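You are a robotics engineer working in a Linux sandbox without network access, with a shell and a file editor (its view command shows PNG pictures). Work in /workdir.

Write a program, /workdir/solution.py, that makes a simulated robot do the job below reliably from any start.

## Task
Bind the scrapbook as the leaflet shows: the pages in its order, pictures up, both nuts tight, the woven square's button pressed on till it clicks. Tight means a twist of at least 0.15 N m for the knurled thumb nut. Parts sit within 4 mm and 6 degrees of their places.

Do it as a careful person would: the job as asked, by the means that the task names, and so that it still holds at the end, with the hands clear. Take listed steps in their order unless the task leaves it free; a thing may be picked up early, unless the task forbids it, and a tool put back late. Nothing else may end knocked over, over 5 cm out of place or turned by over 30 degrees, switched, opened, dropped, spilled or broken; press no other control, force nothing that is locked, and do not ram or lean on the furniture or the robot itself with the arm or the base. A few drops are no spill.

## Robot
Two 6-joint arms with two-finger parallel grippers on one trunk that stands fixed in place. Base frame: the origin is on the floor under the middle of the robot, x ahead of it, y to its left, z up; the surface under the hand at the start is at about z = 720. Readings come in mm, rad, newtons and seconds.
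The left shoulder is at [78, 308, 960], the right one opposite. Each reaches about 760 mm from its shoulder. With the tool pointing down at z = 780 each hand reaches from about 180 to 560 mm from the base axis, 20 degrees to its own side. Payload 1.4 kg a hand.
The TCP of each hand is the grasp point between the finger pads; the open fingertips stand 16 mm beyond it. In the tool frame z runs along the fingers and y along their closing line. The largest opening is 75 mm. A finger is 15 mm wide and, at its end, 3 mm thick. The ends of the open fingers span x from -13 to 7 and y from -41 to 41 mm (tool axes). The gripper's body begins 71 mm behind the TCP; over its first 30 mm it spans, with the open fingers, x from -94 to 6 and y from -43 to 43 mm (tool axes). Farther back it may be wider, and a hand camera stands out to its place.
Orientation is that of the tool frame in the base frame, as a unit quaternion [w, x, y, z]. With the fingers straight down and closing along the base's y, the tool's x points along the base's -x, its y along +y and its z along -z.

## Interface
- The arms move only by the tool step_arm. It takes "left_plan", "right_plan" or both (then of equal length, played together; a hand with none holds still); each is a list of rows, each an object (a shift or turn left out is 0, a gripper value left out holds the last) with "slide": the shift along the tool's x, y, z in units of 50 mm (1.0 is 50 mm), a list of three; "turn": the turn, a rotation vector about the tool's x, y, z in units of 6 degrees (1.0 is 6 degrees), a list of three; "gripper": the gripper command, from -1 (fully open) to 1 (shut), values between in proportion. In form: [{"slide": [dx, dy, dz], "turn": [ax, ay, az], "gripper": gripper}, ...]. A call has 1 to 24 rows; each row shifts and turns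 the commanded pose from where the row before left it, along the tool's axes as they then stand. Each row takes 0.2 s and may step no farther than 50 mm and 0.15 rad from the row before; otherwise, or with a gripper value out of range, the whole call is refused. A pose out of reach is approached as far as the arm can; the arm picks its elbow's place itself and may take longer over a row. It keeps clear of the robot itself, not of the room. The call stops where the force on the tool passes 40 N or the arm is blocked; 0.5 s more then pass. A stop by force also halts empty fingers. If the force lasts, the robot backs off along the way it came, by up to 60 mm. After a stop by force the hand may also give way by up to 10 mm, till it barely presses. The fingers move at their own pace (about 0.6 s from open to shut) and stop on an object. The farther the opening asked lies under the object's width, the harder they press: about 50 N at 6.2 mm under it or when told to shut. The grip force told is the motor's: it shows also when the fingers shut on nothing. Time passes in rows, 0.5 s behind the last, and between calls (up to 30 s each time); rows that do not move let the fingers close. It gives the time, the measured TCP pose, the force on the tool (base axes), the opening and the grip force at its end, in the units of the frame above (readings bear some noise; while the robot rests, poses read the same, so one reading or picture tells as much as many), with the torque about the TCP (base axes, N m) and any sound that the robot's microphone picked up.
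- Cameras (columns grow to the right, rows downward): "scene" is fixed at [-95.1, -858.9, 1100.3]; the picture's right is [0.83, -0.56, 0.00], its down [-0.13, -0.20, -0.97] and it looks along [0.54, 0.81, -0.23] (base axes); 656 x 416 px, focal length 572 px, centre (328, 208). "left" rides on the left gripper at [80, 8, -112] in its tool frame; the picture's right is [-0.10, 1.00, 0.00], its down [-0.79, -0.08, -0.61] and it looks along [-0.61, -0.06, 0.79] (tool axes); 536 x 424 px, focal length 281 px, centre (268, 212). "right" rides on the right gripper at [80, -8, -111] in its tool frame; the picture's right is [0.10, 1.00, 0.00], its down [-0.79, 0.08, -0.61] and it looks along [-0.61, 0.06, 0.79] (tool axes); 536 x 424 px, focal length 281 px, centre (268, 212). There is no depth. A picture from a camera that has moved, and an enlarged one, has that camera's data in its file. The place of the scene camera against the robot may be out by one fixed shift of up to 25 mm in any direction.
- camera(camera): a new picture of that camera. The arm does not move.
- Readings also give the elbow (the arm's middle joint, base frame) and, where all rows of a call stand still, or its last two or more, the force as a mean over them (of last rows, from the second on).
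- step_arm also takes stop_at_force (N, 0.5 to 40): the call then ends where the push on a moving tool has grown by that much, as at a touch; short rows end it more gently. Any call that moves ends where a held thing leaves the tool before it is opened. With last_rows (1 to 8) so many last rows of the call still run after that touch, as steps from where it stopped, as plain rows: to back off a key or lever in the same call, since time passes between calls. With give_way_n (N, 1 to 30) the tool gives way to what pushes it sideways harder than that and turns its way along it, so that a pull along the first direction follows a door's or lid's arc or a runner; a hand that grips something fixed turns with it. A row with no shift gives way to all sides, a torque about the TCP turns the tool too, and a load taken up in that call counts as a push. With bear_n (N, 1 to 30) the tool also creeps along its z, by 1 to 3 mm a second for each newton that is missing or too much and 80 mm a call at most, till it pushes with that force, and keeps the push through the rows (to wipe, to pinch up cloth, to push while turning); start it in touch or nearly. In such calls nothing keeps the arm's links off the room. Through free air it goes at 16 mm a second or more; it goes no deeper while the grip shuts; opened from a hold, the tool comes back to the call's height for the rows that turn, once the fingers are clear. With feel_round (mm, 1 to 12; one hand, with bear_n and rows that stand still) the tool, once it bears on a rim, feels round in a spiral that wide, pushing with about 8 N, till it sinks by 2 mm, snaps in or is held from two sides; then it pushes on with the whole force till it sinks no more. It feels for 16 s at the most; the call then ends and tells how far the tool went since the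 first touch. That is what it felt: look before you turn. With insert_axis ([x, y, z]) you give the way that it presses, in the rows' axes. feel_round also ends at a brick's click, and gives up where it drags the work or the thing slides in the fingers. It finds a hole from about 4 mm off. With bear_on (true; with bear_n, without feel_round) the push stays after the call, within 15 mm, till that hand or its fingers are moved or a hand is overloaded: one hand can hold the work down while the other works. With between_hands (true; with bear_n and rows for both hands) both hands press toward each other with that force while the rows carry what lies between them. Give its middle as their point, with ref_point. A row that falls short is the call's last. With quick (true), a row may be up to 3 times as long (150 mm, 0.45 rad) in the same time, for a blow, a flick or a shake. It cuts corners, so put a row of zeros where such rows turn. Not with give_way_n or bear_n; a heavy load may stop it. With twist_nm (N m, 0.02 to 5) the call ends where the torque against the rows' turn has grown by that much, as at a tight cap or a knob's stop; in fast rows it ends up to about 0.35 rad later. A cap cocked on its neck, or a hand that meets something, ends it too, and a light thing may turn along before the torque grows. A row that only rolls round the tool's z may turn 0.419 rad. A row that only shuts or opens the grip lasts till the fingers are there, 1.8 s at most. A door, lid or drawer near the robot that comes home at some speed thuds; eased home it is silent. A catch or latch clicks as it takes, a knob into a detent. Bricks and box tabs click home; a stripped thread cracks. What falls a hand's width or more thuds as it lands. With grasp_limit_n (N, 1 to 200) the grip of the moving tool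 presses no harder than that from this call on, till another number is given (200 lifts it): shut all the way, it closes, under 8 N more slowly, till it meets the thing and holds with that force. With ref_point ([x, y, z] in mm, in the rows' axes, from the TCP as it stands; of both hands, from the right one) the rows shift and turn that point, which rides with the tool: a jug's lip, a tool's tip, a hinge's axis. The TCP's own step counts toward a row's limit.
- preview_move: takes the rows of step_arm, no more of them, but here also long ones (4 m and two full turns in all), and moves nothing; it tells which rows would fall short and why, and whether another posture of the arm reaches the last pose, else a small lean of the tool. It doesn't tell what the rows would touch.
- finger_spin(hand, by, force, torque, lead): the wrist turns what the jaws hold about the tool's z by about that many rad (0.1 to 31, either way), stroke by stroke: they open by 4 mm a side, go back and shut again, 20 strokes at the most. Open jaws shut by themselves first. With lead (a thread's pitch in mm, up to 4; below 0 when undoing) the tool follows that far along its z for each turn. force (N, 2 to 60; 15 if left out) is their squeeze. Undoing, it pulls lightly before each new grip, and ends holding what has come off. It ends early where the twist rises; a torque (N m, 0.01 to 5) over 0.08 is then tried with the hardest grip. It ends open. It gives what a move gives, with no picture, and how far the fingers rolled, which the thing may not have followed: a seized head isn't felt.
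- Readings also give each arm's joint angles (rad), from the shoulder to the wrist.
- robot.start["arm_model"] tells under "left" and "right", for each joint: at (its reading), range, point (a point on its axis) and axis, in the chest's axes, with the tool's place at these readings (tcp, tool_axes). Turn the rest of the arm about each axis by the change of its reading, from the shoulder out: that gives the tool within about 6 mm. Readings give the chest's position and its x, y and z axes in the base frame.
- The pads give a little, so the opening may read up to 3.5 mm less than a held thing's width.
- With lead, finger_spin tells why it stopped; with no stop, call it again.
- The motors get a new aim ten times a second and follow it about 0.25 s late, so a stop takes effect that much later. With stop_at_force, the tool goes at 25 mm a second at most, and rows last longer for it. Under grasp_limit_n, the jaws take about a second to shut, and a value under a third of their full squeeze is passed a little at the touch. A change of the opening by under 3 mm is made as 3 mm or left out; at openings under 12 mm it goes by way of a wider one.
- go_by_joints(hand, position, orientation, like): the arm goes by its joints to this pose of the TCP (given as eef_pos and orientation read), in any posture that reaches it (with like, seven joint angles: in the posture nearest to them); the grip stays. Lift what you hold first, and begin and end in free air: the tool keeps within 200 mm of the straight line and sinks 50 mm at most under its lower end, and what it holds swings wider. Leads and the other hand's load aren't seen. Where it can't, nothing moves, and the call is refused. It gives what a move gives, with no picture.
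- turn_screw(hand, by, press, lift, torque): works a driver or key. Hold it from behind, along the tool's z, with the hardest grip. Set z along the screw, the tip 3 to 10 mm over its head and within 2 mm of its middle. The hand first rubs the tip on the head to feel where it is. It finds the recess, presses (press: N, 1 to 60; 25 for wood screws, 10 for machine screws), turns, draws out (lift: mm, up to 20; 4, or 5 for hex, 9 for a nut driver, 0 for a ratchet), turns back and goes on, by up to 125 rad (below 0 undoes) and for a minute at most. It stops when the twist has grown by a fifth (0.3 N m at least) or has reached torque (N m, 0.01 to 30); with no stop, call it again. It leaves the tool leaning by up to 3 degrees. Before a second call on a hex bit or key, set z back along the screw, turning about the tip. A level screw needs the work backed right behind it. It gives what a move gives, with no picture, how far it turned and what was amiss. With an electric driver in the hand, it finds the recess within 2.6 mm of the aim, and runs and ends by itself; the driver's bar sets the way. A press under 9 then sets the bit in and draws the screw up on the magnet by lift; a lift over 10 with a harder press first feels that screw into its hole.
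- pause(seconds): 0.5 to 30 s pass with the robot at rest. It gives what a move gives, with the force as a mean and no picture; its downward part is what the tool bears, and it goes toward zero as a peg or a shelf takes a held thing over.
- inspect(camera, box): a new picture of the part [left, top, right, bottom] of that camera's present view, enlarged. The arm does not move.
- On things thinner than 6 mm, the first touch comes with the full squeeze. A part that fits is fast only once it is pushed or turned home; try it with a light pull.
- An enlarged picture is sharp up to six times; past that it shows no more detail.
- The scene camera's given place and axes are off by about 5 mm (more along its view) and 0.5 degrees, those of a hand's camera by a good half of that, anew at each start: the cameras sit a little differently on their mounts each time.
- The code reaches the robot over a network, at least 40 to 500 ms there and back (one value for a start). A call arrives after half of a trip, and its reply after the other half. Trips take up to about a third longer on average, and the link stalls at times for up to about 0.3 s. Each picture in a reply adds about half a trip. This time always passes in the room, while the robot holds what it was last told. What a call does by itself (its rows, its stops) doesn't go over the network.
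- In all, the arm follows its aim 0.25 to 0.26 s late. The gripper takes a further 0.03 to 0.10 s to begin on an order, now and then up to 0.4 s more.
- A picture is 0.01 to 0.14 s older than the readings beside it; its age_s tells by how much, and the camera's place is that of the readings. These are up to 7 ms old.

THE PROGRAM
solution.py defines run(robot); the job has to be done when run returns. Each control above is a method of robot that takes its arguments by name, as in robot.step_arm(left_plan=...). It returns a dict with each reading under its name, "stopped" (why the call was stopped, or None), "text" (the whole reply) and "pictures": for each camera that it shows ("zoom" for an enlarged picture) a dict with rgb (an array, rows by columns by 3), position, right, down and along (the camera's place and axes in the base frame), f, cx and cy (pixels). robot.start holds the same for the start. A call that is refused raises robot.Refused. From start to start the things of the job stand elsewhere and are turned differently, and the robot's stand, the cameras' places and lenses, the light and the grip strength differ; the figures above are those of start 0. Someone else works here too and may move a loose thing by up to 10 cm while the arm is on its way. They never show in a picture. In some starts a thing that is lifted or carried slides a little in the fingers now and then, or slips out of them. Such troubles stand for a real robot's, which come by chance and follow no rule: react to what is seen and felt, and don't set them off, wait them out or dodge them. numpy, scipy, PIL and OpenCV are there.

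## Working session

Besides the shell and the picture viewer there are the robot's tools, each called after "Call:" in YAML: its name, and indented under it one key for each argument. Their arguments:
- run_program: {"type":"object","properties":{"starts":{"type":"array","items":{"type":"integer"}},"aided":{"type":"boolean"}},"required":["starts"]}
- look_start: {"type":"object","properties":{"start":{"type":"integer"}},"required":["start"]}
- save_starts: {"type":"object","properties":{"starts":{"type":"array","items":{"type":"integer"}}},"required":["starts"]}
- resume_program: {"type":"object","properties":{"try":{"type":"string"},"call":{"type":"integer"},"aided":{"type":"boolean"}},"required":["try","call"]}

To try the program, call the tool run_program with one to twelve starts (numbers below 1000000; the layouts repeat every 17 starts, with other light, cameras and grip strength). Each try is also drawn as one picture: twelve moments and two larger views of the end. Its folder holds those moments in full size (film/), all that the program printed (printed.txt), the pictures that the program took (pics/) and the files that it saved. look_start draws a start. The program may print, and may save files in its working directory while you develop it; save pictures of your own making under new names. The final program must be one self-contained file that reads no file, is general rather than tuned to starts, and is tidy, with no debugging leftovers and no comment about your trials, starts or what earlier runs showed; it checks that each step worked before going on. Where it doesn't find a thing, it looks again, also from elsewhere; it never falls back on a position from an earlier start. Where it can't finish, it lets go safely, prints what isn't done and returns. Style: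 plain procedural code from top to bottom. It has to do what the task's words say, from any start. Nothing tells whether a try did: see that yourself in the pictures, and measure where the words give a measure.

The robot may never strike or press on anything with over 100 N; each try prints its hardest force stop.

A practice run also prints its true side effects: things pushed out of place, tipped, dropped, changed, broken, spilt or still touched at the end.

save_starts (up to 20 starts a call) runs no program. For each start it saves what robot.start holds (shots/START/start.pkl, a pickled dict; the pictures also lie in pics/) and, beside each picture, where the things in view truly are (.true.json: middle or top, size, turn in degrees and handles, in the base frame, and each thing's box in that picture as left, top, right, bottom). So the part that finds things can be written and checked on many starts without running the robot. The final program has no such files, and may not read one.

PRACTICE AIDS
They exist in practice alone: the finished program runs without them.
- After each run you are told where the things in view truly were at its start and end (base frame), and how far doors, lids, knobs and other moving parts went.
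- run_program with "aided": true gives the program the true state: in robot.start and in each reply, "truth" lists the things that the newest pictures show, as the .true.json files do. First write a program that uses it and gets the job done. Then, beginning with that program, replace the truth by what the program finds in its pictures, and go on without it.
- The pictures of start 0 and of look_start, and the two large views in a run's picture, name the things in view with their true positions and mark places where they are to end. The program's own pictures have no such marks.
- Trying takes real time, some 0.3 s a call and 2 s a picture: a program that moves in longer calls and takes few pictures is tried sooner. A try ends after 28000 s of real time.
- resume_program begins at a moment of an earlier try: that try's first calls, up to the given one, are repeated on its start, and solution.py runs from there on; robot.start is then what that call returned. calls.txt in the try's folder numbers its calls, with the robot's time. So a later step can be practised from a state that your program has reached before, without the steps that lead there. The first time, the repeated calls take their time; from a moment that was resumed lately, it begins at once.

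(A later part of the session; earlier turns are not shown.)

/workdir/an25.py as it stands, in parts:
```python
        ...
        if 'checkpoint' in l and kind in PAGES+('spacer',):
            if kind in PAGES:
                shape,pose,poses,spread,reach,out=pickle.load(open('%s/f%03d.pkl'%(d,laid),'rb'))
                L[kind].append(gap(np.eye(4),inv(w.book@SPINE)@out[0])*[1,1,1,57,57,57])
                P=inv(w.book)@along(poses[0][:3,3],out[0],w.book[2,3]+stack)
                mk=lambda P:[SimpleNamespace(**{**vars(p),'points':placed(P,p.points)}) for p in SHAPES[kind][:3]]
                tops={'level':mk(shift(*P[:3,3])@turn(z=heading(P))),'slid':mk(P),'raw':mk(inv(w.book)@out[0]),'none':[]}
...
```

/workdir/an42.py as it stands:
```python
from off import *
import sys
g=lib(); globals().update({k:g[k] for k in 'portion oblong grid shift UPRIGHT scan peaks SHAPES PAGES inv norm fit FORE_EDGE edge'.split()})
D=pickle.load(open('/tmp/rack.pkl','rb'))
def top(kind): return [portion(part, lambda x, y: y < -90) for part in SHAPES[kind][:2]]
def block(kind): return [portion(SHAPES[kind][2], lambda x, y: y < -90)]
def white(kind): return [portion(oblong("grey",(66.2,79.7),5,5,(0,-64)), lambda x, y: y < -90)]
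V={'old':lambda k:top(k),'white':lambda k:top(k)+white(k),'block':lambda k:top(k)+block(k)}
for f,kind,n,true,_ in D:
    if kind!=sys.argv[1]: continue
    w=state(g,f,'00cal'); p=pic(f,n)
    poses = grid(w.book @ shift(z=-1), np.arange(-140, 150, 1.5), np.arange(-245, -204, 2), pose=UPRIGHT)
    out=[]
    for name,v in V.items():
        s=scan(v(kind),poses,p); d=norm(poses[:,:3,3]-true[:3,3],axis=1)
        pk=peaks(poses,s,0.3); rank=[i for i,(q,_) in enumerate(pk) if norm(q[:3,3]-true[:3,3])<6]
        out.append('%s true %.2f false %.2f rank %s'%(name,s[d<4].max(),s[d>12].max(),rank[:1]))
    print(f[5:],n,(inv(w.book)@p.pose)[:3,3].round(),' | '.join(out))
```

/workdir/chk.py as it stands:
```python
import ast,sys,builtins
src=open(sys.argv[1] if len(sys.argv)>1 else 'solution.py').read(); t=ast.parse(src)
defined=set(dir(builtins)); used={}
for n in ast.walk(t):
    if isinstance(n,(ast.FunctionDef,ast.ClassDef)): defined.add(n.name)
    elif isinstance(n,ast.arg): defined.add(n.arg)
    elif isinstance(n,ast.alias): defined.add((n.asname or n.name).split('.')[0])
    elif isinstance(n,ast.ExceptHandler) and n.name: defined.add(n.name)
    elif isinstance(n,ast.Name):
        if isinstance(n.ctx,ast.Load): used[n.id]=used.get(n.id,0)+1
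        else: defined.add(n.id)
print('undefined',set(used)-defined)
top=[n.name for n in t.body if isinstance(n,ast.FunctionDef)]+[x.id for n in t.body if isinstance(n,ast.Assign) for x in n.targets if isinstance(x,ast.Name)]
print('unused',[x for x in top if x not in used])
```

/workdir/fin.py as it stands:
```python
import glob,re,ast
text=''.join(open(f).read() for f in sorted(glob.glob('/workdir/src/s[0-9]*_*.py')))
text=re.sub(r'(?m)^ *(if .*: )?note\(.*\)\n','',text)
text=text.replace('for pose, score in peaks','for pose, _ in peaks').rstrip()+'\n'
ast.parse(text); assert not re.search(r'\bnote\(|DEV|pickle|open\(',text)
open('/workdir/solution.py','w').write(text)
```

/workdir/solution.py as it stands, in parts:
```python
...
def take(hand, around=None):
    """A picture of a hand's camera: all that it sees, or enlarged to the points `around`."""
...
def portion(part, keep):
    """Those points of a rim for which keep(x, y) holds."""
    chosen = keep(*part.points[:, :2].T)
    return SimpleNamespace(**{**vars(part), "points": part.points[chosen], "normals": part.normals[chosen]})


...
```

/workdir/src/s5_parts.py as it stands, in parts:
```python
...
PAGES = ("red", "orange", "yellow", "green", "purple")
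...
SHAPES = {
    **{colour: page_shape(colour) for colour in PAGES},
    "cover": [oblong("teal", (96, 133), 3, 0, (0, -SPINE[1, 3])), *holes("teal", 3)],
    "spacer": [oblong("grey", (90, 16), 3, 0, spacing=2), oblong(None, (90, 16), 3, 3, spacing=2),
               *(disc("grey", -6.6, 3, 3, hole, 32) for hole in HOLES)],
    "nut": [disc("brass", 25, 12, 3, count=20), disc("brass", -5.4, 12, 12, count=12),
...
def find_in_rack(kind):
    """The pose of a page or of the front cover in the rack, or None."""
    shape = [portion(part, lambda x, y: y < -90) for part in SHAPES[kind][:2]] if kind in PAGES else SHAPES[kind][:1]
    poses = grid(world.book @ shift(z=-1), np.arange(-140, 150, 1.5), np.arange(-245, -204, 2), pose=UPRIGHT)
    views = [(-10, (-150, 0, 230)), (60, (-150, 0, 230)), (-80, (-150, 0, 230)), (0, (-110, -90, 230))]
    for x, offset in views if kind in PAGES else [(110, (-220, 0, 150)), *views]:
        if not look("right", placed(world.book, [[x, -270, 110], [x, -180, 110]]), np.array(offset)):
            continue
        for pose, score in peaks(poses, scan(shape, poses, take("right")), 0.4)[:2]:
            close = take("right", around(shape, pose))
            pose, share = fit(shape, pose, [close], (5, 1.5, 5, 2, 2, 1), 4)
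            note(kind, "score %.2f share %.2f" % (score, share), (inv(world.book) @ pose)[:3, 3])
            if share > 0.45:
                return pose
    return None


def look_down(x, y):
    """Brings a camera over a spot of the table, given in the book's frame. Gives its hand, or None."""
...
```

```bash
cd /workdir && python3 an42.py yellow | sed 's/| white[^|]*//'; grep -H "yellow score" runs/03[4678]_*/notes.txt | awk '$7<0.45' | head -12; sed -n 205,260p src/s7_pages.py
```

```text
034_start119 85 [-150. -204.  340.] old true 0.65 false 0.41 rank [0] | block true 0.73 false 0.48 rank [0]
034_start121 77 [-155. -245.  340.] old true 0.62 false 0.39 rank [0] | block true 0.75 false 0.47 rank [0]
034_start123 81 [-155. -229.  344.] old true 0.69 false 0.38 rank [0] | block true 0.72 false 0.43 rank [0]
034_start124 77 [-176. -199.  334.] old true 0.78 false 0.36 rank [0] | block true 0.82 false 0.42 rank [0]
034_start126 84 [-155. -249.  345.] old true 0.43 false 0.44 rank [1] | block true 0.42 false 0.46 rank [1]
034_start127 78 [-155. -231.  345.] old true 0.67 false 0.44 rank [0] | block true 0.76 false 0.48 rank [0]
034_start128 78 [-137. -250.  356.] old true 0.65 false 0.37 rank [0] | block true 0.73 false 0.47 rank [0]
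034_start129 79 [-158. -224.  345.] old true 0.73 false 0.38 rank [0] | block true 0.83 false 0.45 rank [0]
034_start131 83 [-136. -247.  352.] old true 0.70 false 0.39 rank [0] | block true 0.77 false 0.44 rank [0]
034_start132 85 [-139. -253.  357.] old true 0.68 false 0.40 rank [0] | block true 0.78 false 0.49 rank [0]
034_start133 80 [-155. -225.  343.] old true 0.71 false 0.39 rank [0] | block true 0.74 false 0.44 rank [0]
034_start135 81 [-150. -232.  339.] old true 0.67 false 0.43 rank [0] | block true 0.73 false 0.48 rank [0]
036_start136 92 [-152. -204.  343.] old true 0.62 false 0.35 rank [0] | block true 0.72 false 0.44 rank [0]
036_start137 83 [-155. -228.  348.] old true 0.66 false 0.47 rank [0] | block true 0.77 false 0.49 rank [0]
036_start138 83 [-149. -248.  342.] old true 0.58 false 0.44 rank [0] | block true 0.69 false 0.51 rank [0]
036_start139 83 [-170. -205.  326.] old true 0.70 false 0.33 rank [0] | block true 0.81 false 0.40 rank [0]
036_start140 84 [-152. -231.  340.] old true 0.67 false 0.41 rank [0] | block true 0.75 false 0.47 rank [0]
036_start141 89 [-174. -203.  335.] old true 0.78 false 0.35 rank [0] | block true 0.82 false 0.41 rank [0]
036_start143 84 [-156. -247.  344.] old true 0.57 false 0.44 rank [0] | block true 0.70 false 0.51 rank [0]
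036_start145 97 [-134. -249.  354.] old true 0.62 false 0.43 rank [0] | block true 0.71 false 0.52 rank [0]
036_start148 86 [-141. -249.  356.] old true 0.73 false 0.40 rank [0] | block true 0.81 false 0.46 rank [0]
036_start152 82 [-155. -233.  338.] old true 0.62 false 0.41 rank [0] | block true 0.73 false 0.47 rank [0]
runs/038_start5/notes.txt:1284 p271 yellow score 0.42 share 0.32 [ -47.92 -225.72   -0.93]
runs/038_start5/notes.txt:1287 p273 yellow score 0.49 share 0.29 [ -44.13 -219.17   -0.97]
runs/038_start5/notes.txt:1287 p274 yellow score 0.43 share 0.24 [ -44.9  -232.81   -1.01]
runs/038_start5/notes.txt:1290 p276 yellow score 0.46 share 0.31 [ -45.29 -225.35   -0.81]
runs/038_start5/notes.txt:1532 p293 yellow score 0.43 share 0.32 [ -46.03 -226.07   -1.07]
runs/038_start5/notes.txt:1534 p295 yellow score 0.44 share 0.28 [ -43.86 -218.07   -0.94]
runs/038_start5/notes.txt:1534 p296 yellow score 0.40 share 0.26 [ -44.46 -226.36   -0.98]
runs/038_start5/notes.txt:1537 p298 yellow score 0.44 share 0.29 [ -45.19 -224.75   -0.85]
runs/038_start5/notes.txt:1778 p314 yellow score 0.46 share 0.32 [ -45.55 -227.08   -1.15]
runs/038_start5/notes.txt:1778 p315 yellow score 0.41 share 0.24 [ -35.7  -239.6    -0.87]
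runs/038_start5/notes.txt:1781 p317 yellow score 0.52 share 0.28 [ -44.05 -220.45   -0.9 ]
runs/038_start5/notes.txt:1781 p318 yellow score 0.42 share 0.23 [ -44.47 -231.45   -0.93]


def take_spacer(kind):
    poses = grid(world.book @ shift(z=-4), np.arange(15, 66, 2.5), np.arange(100, 335, 1.5), np.arange(-8, 9, 4))
    spacer = find_lying(kind, poses, ((40, 200), (40, 280), (40, 140)), 0.7)
    if spacer is None:
        return False
    return pick_up("left", kind, spacer, best_pinch("left", (spacer, on_spine(TIP)), 3.5), 16, 20)


def lay_out_cover():
    """Takes the front cover out of the rack by its peg and lays it on the emptied rack."""
    shape, hold = SHAPES["cover"][:1], PEG @ turn(z=-90) @ shift(-2, 0, 1.5) @ turn(y=30) @ DOWN @ shift(3, 0, -16)
    cover = find_in_rack("cover")
    if cover is None:
        return False
    cover = shift(*cover[:3, 3]) @ turn(z=heading(world.book)) @ UPRIGHT
    if not travel("right", solve("right", cover @ hold @ shift(z=-45)), 30, within=1.5):
        return False
    close = take("right")
    cover, share = fit(shape, line_up(shape, cover, close, 6), [close], (4, 2, 4, 1, 1, 1), 2)
    note("  near %.2f" % share, gap(world.book @ UPRIGHT, cover) * [1, 1, 1, 57, 57, 57])
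    if share < 0.35:
        return False
    cover = shift(*cover[:3, 3]) @ turn(z=heading(world.book)) @ UPRIGHT
    glide("right", cover @ hold @ shift(z=-14), 7, within=2)
    glide("right", cover @ hold, 3, within=1.5)
    if not close_on("right", "cover", cover, 8) or not pull_out((0, 0, 0)):
        let_go("right", 30, 0)
        glide("right", tool("right") @ shift(z=-45), 7)
        return False
    world.boxes.pop("cover")
    glide("right", shift(-20, 0, 45) @ tool("right"), 10)
    rest = world.book @ shift(0, -225, RACK_TOP) @ SPINE
    if travel("right", solve("right", holding("right", shift(z=50) @ rest))):
        glide("right", holding("right", shift(z=1) @ rest), 5)
        let_go("right", 30)
    elif holds("right"):
        set_down("right")
    return world.astray is None


def take_cover(kind):
    """Takes the front cover by its peg. The wrist can't turn it from the rack to the posts without laying it down."""
    if world.boxes.pop("pages", None):
        put_box("cover", world.book, (100, -280, 0), (120, -170, 122))
    if "cover" in world.boxes and not lay_out_cover():
        return False
    poses = grid(world.book @ shift(0, -225, RACK_TOP), np.arange(-40, 41, 2), np.arange(-30, 31, 2),
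                 np.arange(-15, 16, 3), SPINE)
    cover = find_lying(kind, poses, ((0, -225), (-40, -200)), 0.6)
    if cover is None:
        return False
    return pick_up("right", kind, cover, best_pinch("right", (cover, on_spine(TIP)), -1.5, PEG), 8, 200)
```

```bash
cd /workdir && PYTHONPATH=. python3 - <<'EOF'
from ed import *
f='src/s5_parts.py'
import inspect
print(inspect.getsource(sub))
EOF
python3 - <<'EOF'
f='/workdir/src/s5_parts.py'
t=open(f).read()
a='''    shape = [portion(part, lambda x, y: y < -90) for part in SHAPES[kind][:2]] if kind in PAGES else SHAPES[kind][:1]
'''
b='''    if kind in PAGES:
        shape, least = [portion(part, lambda x, y: y < -90) for part in SHAPES[kind][:3]], 0.55
    else:
        shape, least = SHAPES[kind][:1], 0.45
'''
assert t.count(a)==1; t=t.replace(a,b)
a='''take("right")), 0.4)[:2]:'''; assert t.count(a)==1; t=t.replace(a,'''take("right")), 0.4)[:3]:''')
a='''            if share > 0.45:
                return pose
    return None


def look_down'''; assert t.count(a)==1; t=t.replace(a,a.replace('0.45','least'))
open(f,'w').write(t)
EOF
python3 fin.py && python3 chk.py && diff final_041.py solution.py; sed -n 1,420p solution.py
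```

```text
def sub(f,a,b):
    s=open('/workdir/src/'+f).read(); assert s.count(a)==1,(f,s.count(a),a); open('/workdir/src/'+f,'w').write(s.replace(a,b))

undefined set()
unused []
978c978,981
<     shape = [portion(part, lambda x, y: y < -90) for part in SHAPES[kind][:2]] if kind in PAGES else SHAPES[kind][:1]
---
>     if kind in PAGES:
>         shape, least = [portion(part, lambda x, y: y < -90) for part in SHAPES[kind][:3]], 0.55
>     else:
>         shape, least = SHAPES[kind][:1], 0.45
984c987
<         for pose, _ in peaks(poses, scan(shape, poses, take("right")), 0.4)[:2]:
---
>         for pose, _ in peaks(poses, scan(shape, poses, take("right")), 0.4)[:3]:
987c990
<             if share > 0.45:
---
>             if share > least:
"""Binds the scrapbook: pages and spacers, front cover, two nuts, woven square, button.

Lengths are in mm. Poses are 4 x 4 matrices in the base frame unless named otherwise. The book's frame
lies in the middle of the back cover's upper face, with y toward the spine and z up.
"""
from itertools import product
from types import SimpleNamespace

import cv2
import numpy as np
from numpy.linalg import inv, norm
from scipy.optimize import least_squares
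from scipy.spatial.transform import Rotation

HANDS = ("left", "right")
OTHER = {"left": "right", "right": "left"}
JOINTS = [0, 1, 3, 4, 5, 6]
DOWN = np.diag([-1.0, 1.0, -1.0, 1.0])
FULL_OPENING = 75.0
FRICTION = np.array([0.005, 0.014, 0.007, 0.005, 0.009, 0.007])  # rad that a moving joint trails its aim
LEVER = np.array([450.0, 450.0, 350.0, 250.0, 200.0, 100.0])  # mm at the tool for a rad at the joint
STIFFNESS = np.array([80.0, 80.0, 80.0, 10.0, 10.0, 10.0])  # N m for a rad between a joint and its aim
STRAIGHT_ELBOW = 0.24
ROW_UNITS = np.repeat([50, np.radians(6)], 3)  # the robot reads rows to a thousandth of these

world = SimpleNamespace()


# ---------------------------------------------------------------- geometry

def shift(x=0.0, y=0.0, z=0.0):
    pose = np.eye(4)
    pose[:3, 3] = x, y, z
    return pose


def step(vector):
    """The pose of a shift (mm) and a rotation vector (rad)."""
    pose = shift(*vector[:3])
    pose[:3, :3] = cv2.Rodrigues(np.array(vector[3:], float))[0]
    return pose


def turn(x=0.0, y=0.0, z=0.0):
    """The pose of a rotation vector in degrees."""
    return step([0, 0, 0, *np.radians([x, y, z])])


def gap(start, end):
    """The shift and the rotation vector, in base axes, that lead from one pose to another."""
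    return np.r_[end[:3, 3] - start[:3, 3], Rotation.from_matrix(end[:3, :3] @ start[:3, :3].T).as_rotvec()]


def moved(pose, vector):
    """A pose after a shift and a turn about its own origin, both in base axes."""
    result = step(vector) @ pose
    result[:3, 3] = pose[:3, 3] + vector[:3]
    return result


def about(pose, pivot, rotation):
    """A pose after a rotation, in base axes, about one of its own points."""
    result = rotation @ pose
    result[:3, 3] += placed(pose, pivot) - placed(result, pivot)
    return result


def placed(pose, points):
    return np.asarray(points, float) @ pose[:3, :3].T + pose[:3, 3]


def heading(pose):
    return np.degrees(np.arctan2(pose[1, 0], pose[0, 0]))


def level(pose):
    return shift(*pose[:3, 3]) @ turn(z=heading(pose))


# ---------------------------------------------------------------- kinematics

def read_tool(hand):
    w, x, y, z = world.reading[hand + "_orientation"]
    pose = shift(*world.reading[hand + "_eef_pos"])
    pose[:3, :3] = Rotation.from_quat([x, y, z, w]).as_matrix()
    return pose


def read_camera(picture):
    pose = shift(*picture["position"])
    axes = np.column_stack([picture["right"], picture["down"], picture["along"]])
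    pose[:3, :3] = Rotation.from_matrix(axes).as_matrix()
    return pose


def make_arm(hand):
    model = world.robot.start["arm_model"][hand]
    chest = np.array(world.robot.start["chest position"])
    axes = np.array(model["axis"])[JOINTS]
    tool = shift(*(chest + model["tcp"]))
    tool[:3, :3] = Rotation.from_matrix(np.array(model["tool_axes"]).T).as_matrix()
    at = np.array(model["at"])[JOINTS]
    return SimpleNamespace(
        at=at, limits=np.array(model["range"])[JOINTS], axes=axes / norm(axes, axis=1)[:, None],
        points=chest + np.array(model["point"])[JOINTS], tool=tool,
        mount=inv(tool) @ read_camera(world.robot.start["pictures"][hand]),
        base=np.eye(4), offsets=np.zeros(6), give=np.zeros(3), lens=np.eye(4),
        aim=at.copy(), way=np.zeros(6), sag=np.zeros(6), friction=FRICTION.copy(),
        opening=FULL_OPENING, held=None, load=None, grasped=0.0, balance=np.ones(3))


def chain(hand, angles):
    """The tool's pose, and a point and the direction of each joint's axis."""
    arm = world.arms[hand]
    pose, link = arm.base, np.eye(4)
    points, axes = np.empty((6, 3)), np.empty((6, 3))
    for i in range(6):
        points[i] = pose[:3, :3] @ arm.points[i] + pose[:3, 3]
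        axes[i] = pose[:3, :3] @ arm.axes[i]
        link[:3, :3] = cv2.Rodrigues(arm.axes[i] * (angles[i] - arm.at[i]))[0]
        link[:3, 3] = arm.points[i] - link[:3, :3] @ arm.points[i]
        pose = pose @ link
    return pose @ arm.tool, points, axes


def tool_at(hand, angles):
    return chain(hand, angles)[0]


def jacobian(hand, angles):
    pose, points, axes = chain(hand, angles)
    return pose, np.vstack([np.cross(axes, pose[:3, 3] - points).T, axes.T])


def solve(hand, pose, seed=None, nearest=False):
    """The joint angles that bring the tool to a pose; out of reach the nearest ones, or None."""
    arm = world.arms[hand]
    if seed is None:
        toward = placed(pose, [-44, 0, -166]) - arm.points[0]
        seed = [np.arctan2(toward[1], toward[0]) * arm.axes[0, 2], 0.7, 1.6, 0.5, 1.57, 0.0]
    angles, weight = np.array(seed, float), np.array([1, 1, 1, 200, 200, 200.0])
    for _ in range(30):
        now, slope = jacobian(hand, angles)
        error, slope = gap(now, pose) * weight, slope * weight[:, None]
        if norm(error) < 0.02:
            return angles
        change = np.linalg.solve(slope.T @ slope + 20 * np.eye(6), slope.T @ error)
        angles = angles + change * min(1, 0.5 / np.abs(change).max())
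        angles[2] = max(angles[2], STRAIGHT_ELBOW + 0.1)
    return angles if nearest else None


def joint_errors(hand, angles):
    """How far the joints truly stand from their readings: fixed offsets, and give under the arm's weight."""
    arm = world.arms[hand]
    pose, points, axes = chain(hand, angles)
    masses = np.array([(points[1] + points[2]) / 2, (points[2] + points[3]) / 2, placed(pose, [-44, 0, -150])])
    moments = [np.cross(masses[i:] - points[i + 1], [0, 0, -0.012]).sum(0) @ axes[i + 1] for i in range(3)]
    return arm.offsets + np.r_[0, arm.give * moments, 0, 0]


def motor_angles(hand):
    """The joint angles as the motors read them, made exact by the reading of the tool's pose."""
    angles = np.array(world.reading[hand + "_joint angles"])[JOINTS]
    return solve(hand, world.arms[hand].base @ read_tool(hand), angles, True)


def joints(hand):
    """The true joint angles now."""
    angles = motor_angles(hand)
    return angles + joint_errors(hand, angles)


def tool(hand):
    """The true pose of the tool now."""
    return tool_at(hand, joints(hand))


def as_read(hand, angles):
    """The readings at which the joints truly stand at these angles."""
    return angles - joint_errors(hand, angles - joint_errors(hand, angles))


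# ---------------------------------------------------------------- moving

def heed(reply):
    """Keeps the readings of a reply, and any sound that it tells of."""
    world.reading = reply
    world.sounds += str(reply.get("heard", ""))


def aim_here(hand):
    """Makes the present pose the commanded one, from which later rows count."""
    reading = world.reading
    world.arms[hand].aim, world.arms[hand].sag = motor_angles(hand), np.zeros(6)
    try:
        heed(world.robot.go_by_joints(hand=hand, position=reading[hand + "_eef_pos"],
                                      orientation=reading[hand + "_orientation"], like=reading[hand + "_joint angles"]))
    except world.robot.Refused:
        pass


def send(hand, aims, opening=None, **options):
    """Plays motor aims as rows. False if the robot stopped the move."""
    arm = world.arms[hand]
    rows, reached = [], []
    before, told = arm.aim, tool_at(hand, arm.aim)
    for aim in np.clip(aims, arm.limits[:, 0] + 0.015, arm.limits[:, 1] - 0.015):
        size = gap(tool_at(hand, before), tool_at(hand, aim))
        parts = int(max(norm(size[:3]) / 45, norm(size[3:]) / 0.135)) + 1
        for before in np.linspace(before, aim, parts + 1)[1:]:
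            row = np.round(gap(np.eye(4), inv(told) @ tool_at(hand, before)) / ROW_UNITS, 3)
            rows.append({"slide": list(row[:3]), "turn": list(row[3:])})
            reached.append(before)
            told = told @ step(row * ROW_UNITS)
    if opening is not None:
        arm.opening = min(opening, FULL_OPENING)
        rows[0]["gripper"] = 1 - 2 * arm.opening / FULL_OPENING
    for first in range(0, len(rows), 24):
        heed(world.robot.step_arm(**{hand + "_plan": rows[first:first + 24]}, **options))
        if world.reading["stopped"]:
            for name in HANDS:
                world.arms[name].aim = motor_angles(name)
            return False
        if any("out of reach" in name for name in world.reading):
            aim_here(hand)
            return False
        arm.aim = reached[first:first + 24][-1]
    return True


def follow(hand, path, force=(0, 0, 0), **options):
    """Runs through true joint angles, bearing with `force` on what the tool meets.

    A moving joint's aim leads it by what friction holds it back.
    """
    arm = world.arms[hand]
    aims, before, arm.way = [], joints(hand), np.zeros(6)
    for angles in path:
        moving = np.abs(angles - before) * LEVER > 0.25
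        arm.way = np.where(moving, np.sign(angles - before), arm.way)
        before = np.where(moving, angles, before)
        bearing = np.array(force) @ jacobian(hand, before)[1][:3] / 1000 / STIFFNESS
        aims.append(as_read(hand, before) + arm.sag + arm.way * arm.friction + bearing)
    return send(hand, aims, **options)


def settle(hand, angles, within, rounds=4):
    """Nudges the joints in free air till the tool is within so many mm of their pose, and learns their friction."""
    arm = world.arms[hand]
    for left in range(rounds, -1, -1):
        now = joints(hand)
        error = np.clip(angles - now, -0.01, 0.01) * np.abs(arm.way)
        arm.friction = np.clip(arm.friction + 0.15 * arm.way * error, 0.4 * FRICTION, 2 * FRICTION)
        arm.sag = np.clip(arm.sag + 0.25 * error, -0.012, 0.012)
        miss = gap(tool_at(hand, now), tool_at(hand, angles))
        if max(norm(miss[:3]), 100 * norm(miss[3:])) < within or not left or not follow(hand, [angles]):
            return


def eased(count):
    """Shares of a way, one a row, that start and end gently."""
    share = np.arange(1, count + 1) / count
    return 0.35 * share + 0.65 * (1 - np.cos(np.pi * share)) / 2


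def line(hand, start, pose, pace):
    """Joint angles along the straight way from the angles `start` to a pose, or None."""
    begin = tool_at(hand, start)
    way = gap(begin, pose)
    path = [start]
    for share in eased(int(max(norm(way[:3]), 250 * norm(way[3:])) / pace) + 1):
        path.append(solve(hand, moved(begin, way * share), path[-1]))
        if path[-1] is None:
            return None
    return path[1:]


def glide(hand, pose, pace=12.0, within=None, **options):
    """Moves the tool straight to a pose, by about `pace` mm a row."""
    path = line(hand, joints(hand), pose, pace)
    if path is None or not follow(hand, path, **options):
        return False
    if within:
        settle(hand, path[-1], within)
    return True


def grip(hand, opening, force=200):
    """Moves the fingers alone and gives the opening that they come to."""
    send(hand, [world.arms[hand].aim] * 3, opening, grasp_limit_n=force)
    return width(hand)


def width(hand):
    return world.reading[hand + "_grip_width"]


# ---------------------------------------------------------------- keeping clear

FINGER = np.array([(x, radius, z, radius) for z, radius, places in (
    (14.3, 1.7, (-1.3, 2, 5.3)), (10, 2.3, (-5, 0, 4.7)), (3, 3, (-11, -4, 4)), (-8, 4.5, (-21, -9, 2)),
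    (-24, 7.5, (-35, -17, 0)), (-42, 11, (-51, -27, -4)), (-62, 14, (-68, -46, -26, -6))) for x in places])
PALM = np.array([(x, y, -84, 18) for x in (-84, -58, -32, -6) for y in (-32, 0, 32)]
                + [(-44, 0, z, 33) for z in (-112, -140, -166)] + [(15, 0, -125, 12), (45, 0, -125, 12)])


def hand_spheres(hand, opening):
    """Spheres (x, y, z, radius) that stand for the gripper and its camera, in the tool frame."""
    finger = FINGER + [0, opening / 2, 0, 0]
    camera = [*placed(world.arms[hand].mount, [0, 0, -12]), 22]
    return np.vstack([finger, finger * [1, -1, 1, 1], PALM, camera])


def arm_spheres(hand, angles, opening=None, load=None):
    """Spheres that stand for an arm and for the points `load` that it carries."""
    pose, points, _ = chain(hand, angles)
    spheres = hand_spheres(hand, world.arms[hand].opening if opening is None else opening)
    if load is not None:
        spheres = np.vstack([spheres, np.c_[load, np.zeros(len(load))]])
    spheres[:, :3] = placed(pose, spheres[:, :3])
    wrist = placed(pose, [-44, 0, -166])
    motor = np.c_[wrist + np.outer([0.6, 1.2], points[4] - wrist), [34, 34]]
    links = np.vstack([np.linspace(points[3], points[2], 7), np.linspace(points[2], points[1], 5)[1:3]])
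    return np.vstack([spheres, motor, np.c_[links, np.r_[40, np.full(8, 46)]]])


def put_box(name, pose, low, high):
    """Notes an obstacle that spans low to high in the frame `pose`."""
    low, high = np.array(low, float), np.array(high, float)
    world.boxes[name] = (pose @ shift(*(low + high) / 2), (high - low) / 2)


def box_distances(points, skip=()):
    """How far each point lies from the nearest obstacle."""
    boxes = [box for name, box in world.boxes.items() if name not in skip]
    poses, halves = np.array([box[0] for box in boxes]), np.array([box[1] for box in boxes])
    beyond = np.abs((points[None] - poses[:, None, :3, 3]) @ poses[:, :3, :3]) - halves[:, None]
    return (norm(np.maximum(beyond, 0), axis=2) + np.minimum(beyond.max(2), 0)).min(0)


def clearance(points):
    """How far each point lies from what stands on the table."""
    return box_distances(points, ("table", "loose things"))


def room(spheres, skip=()):
    return (box_distances(spheres[:, :3], skip) - spheres[:, 3]).min()


def apart(spheres, others):
    """How much farther two arms are apart than they need to be."""
    return (norm(spheres[:, None, :3] - others[None, :, :3], axis=2) - spheres[:, 3:] - others[:, 3]).min() - 18


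def spheres_now(hand):
    return arm_spheres(hand, joints(hand), load=world.arms[hand].load)


def ease(hand, angles):
    """1 for a posture well inside the joints' limits and the arm's reach, below 0 for one that won't do."""
    limits, read = world.arms[hand].limits, as_read(hand, angles)
    margin = min((read - limits[:, 0]).min(), (limits[:, 1] - read).min())
    return min(1.0, (margin - 0.05) / 0.15, (read[2] - 0.42) / 0.7)


def comfort(hand, pose):
    """The ease of the posture for a pose of the tool."""
    angles = solve(hand, pose)
    return -1 if angles is None else ease(hand, angles)


def within_reach(hand, pose, pivot=(0, 0, 0), least=0.25):
    """A pose of the tool, leaned about one of its points as little as the arm's reach asks for."""
    for lean in np.r_[np.arange(0, 3, 0.25), np.arange(3, 20)]:
        leaned = about(pose, pivot, turn(y=-lean))
        if comfort(hand, leaned) > least:
            return leaned
    return pose


def parked(hand):
    side = 1 if hand == "left" else -1
    return solve(hand, shift(270, 400 * side, 990) @ turn(z=25 * side) @ turn(y=-10) @ DOWN)


def legs(hand, stops, pace):
    """Rows of joint angles through the stops, about `pace` mm apart."""
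    path = []
    for start, end in zip(stops, stops[1:]):
        size = gap(tool_at(hand, start), tool_at(hand, end))
        length = max(norm(size[:3]), 280 * norm(size[3:]), 0.6 * (np.abs(end - start) * LEVER).max())
        path += [start + (end - start) * share for share in eased(int(length / pace) + 1)]
    return path


def route(hand, goal, others):
    """Stops on a clear way to these joint angles, and by how much it lacks room."""
    arm, start = world.arms[hand], joints(hand)

    def clear(angles):
        spheres = arm_spheres(hand, angles, load=arm.load)
        return min(room(spheres), apart(spheres, others) + 15)

    def raised(angles, rise, draw):
        change = np.array([0, -rise - draw, 1.6 * draw, rise - 0.6 * draw, 0, 0])
        return np.clip(angles + change, arm.limits[:, 0] + 0.1, arm.limits[:, 1] - 0.1)

    ends = [(tool_at(hand, angles), clear(angles) - 1) for angles in (start, goal)]
    lifts = [(0.12, 0), (0.25, 0), (0.1, 0.25), (0.4, 0), (0.3, 0.3), (0.2, 0.55)]
    ways = [[start, goal]]
    for lift in lifts:
        up, down = raised(start, *lift), raised(goal, *lift)
        ways += [[start, up, goal], [start, down, goal], [start, up, down, goal]]
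    ways += [[start, raised(start, *lift), parked(hand), raised(goal, *lift), goal] for lift in lifts]
    best = None
    for stops in ways:
        lack = 0
        for angles in legs(hand, stops, 18):
            here = tool_at(hand, angles)
```

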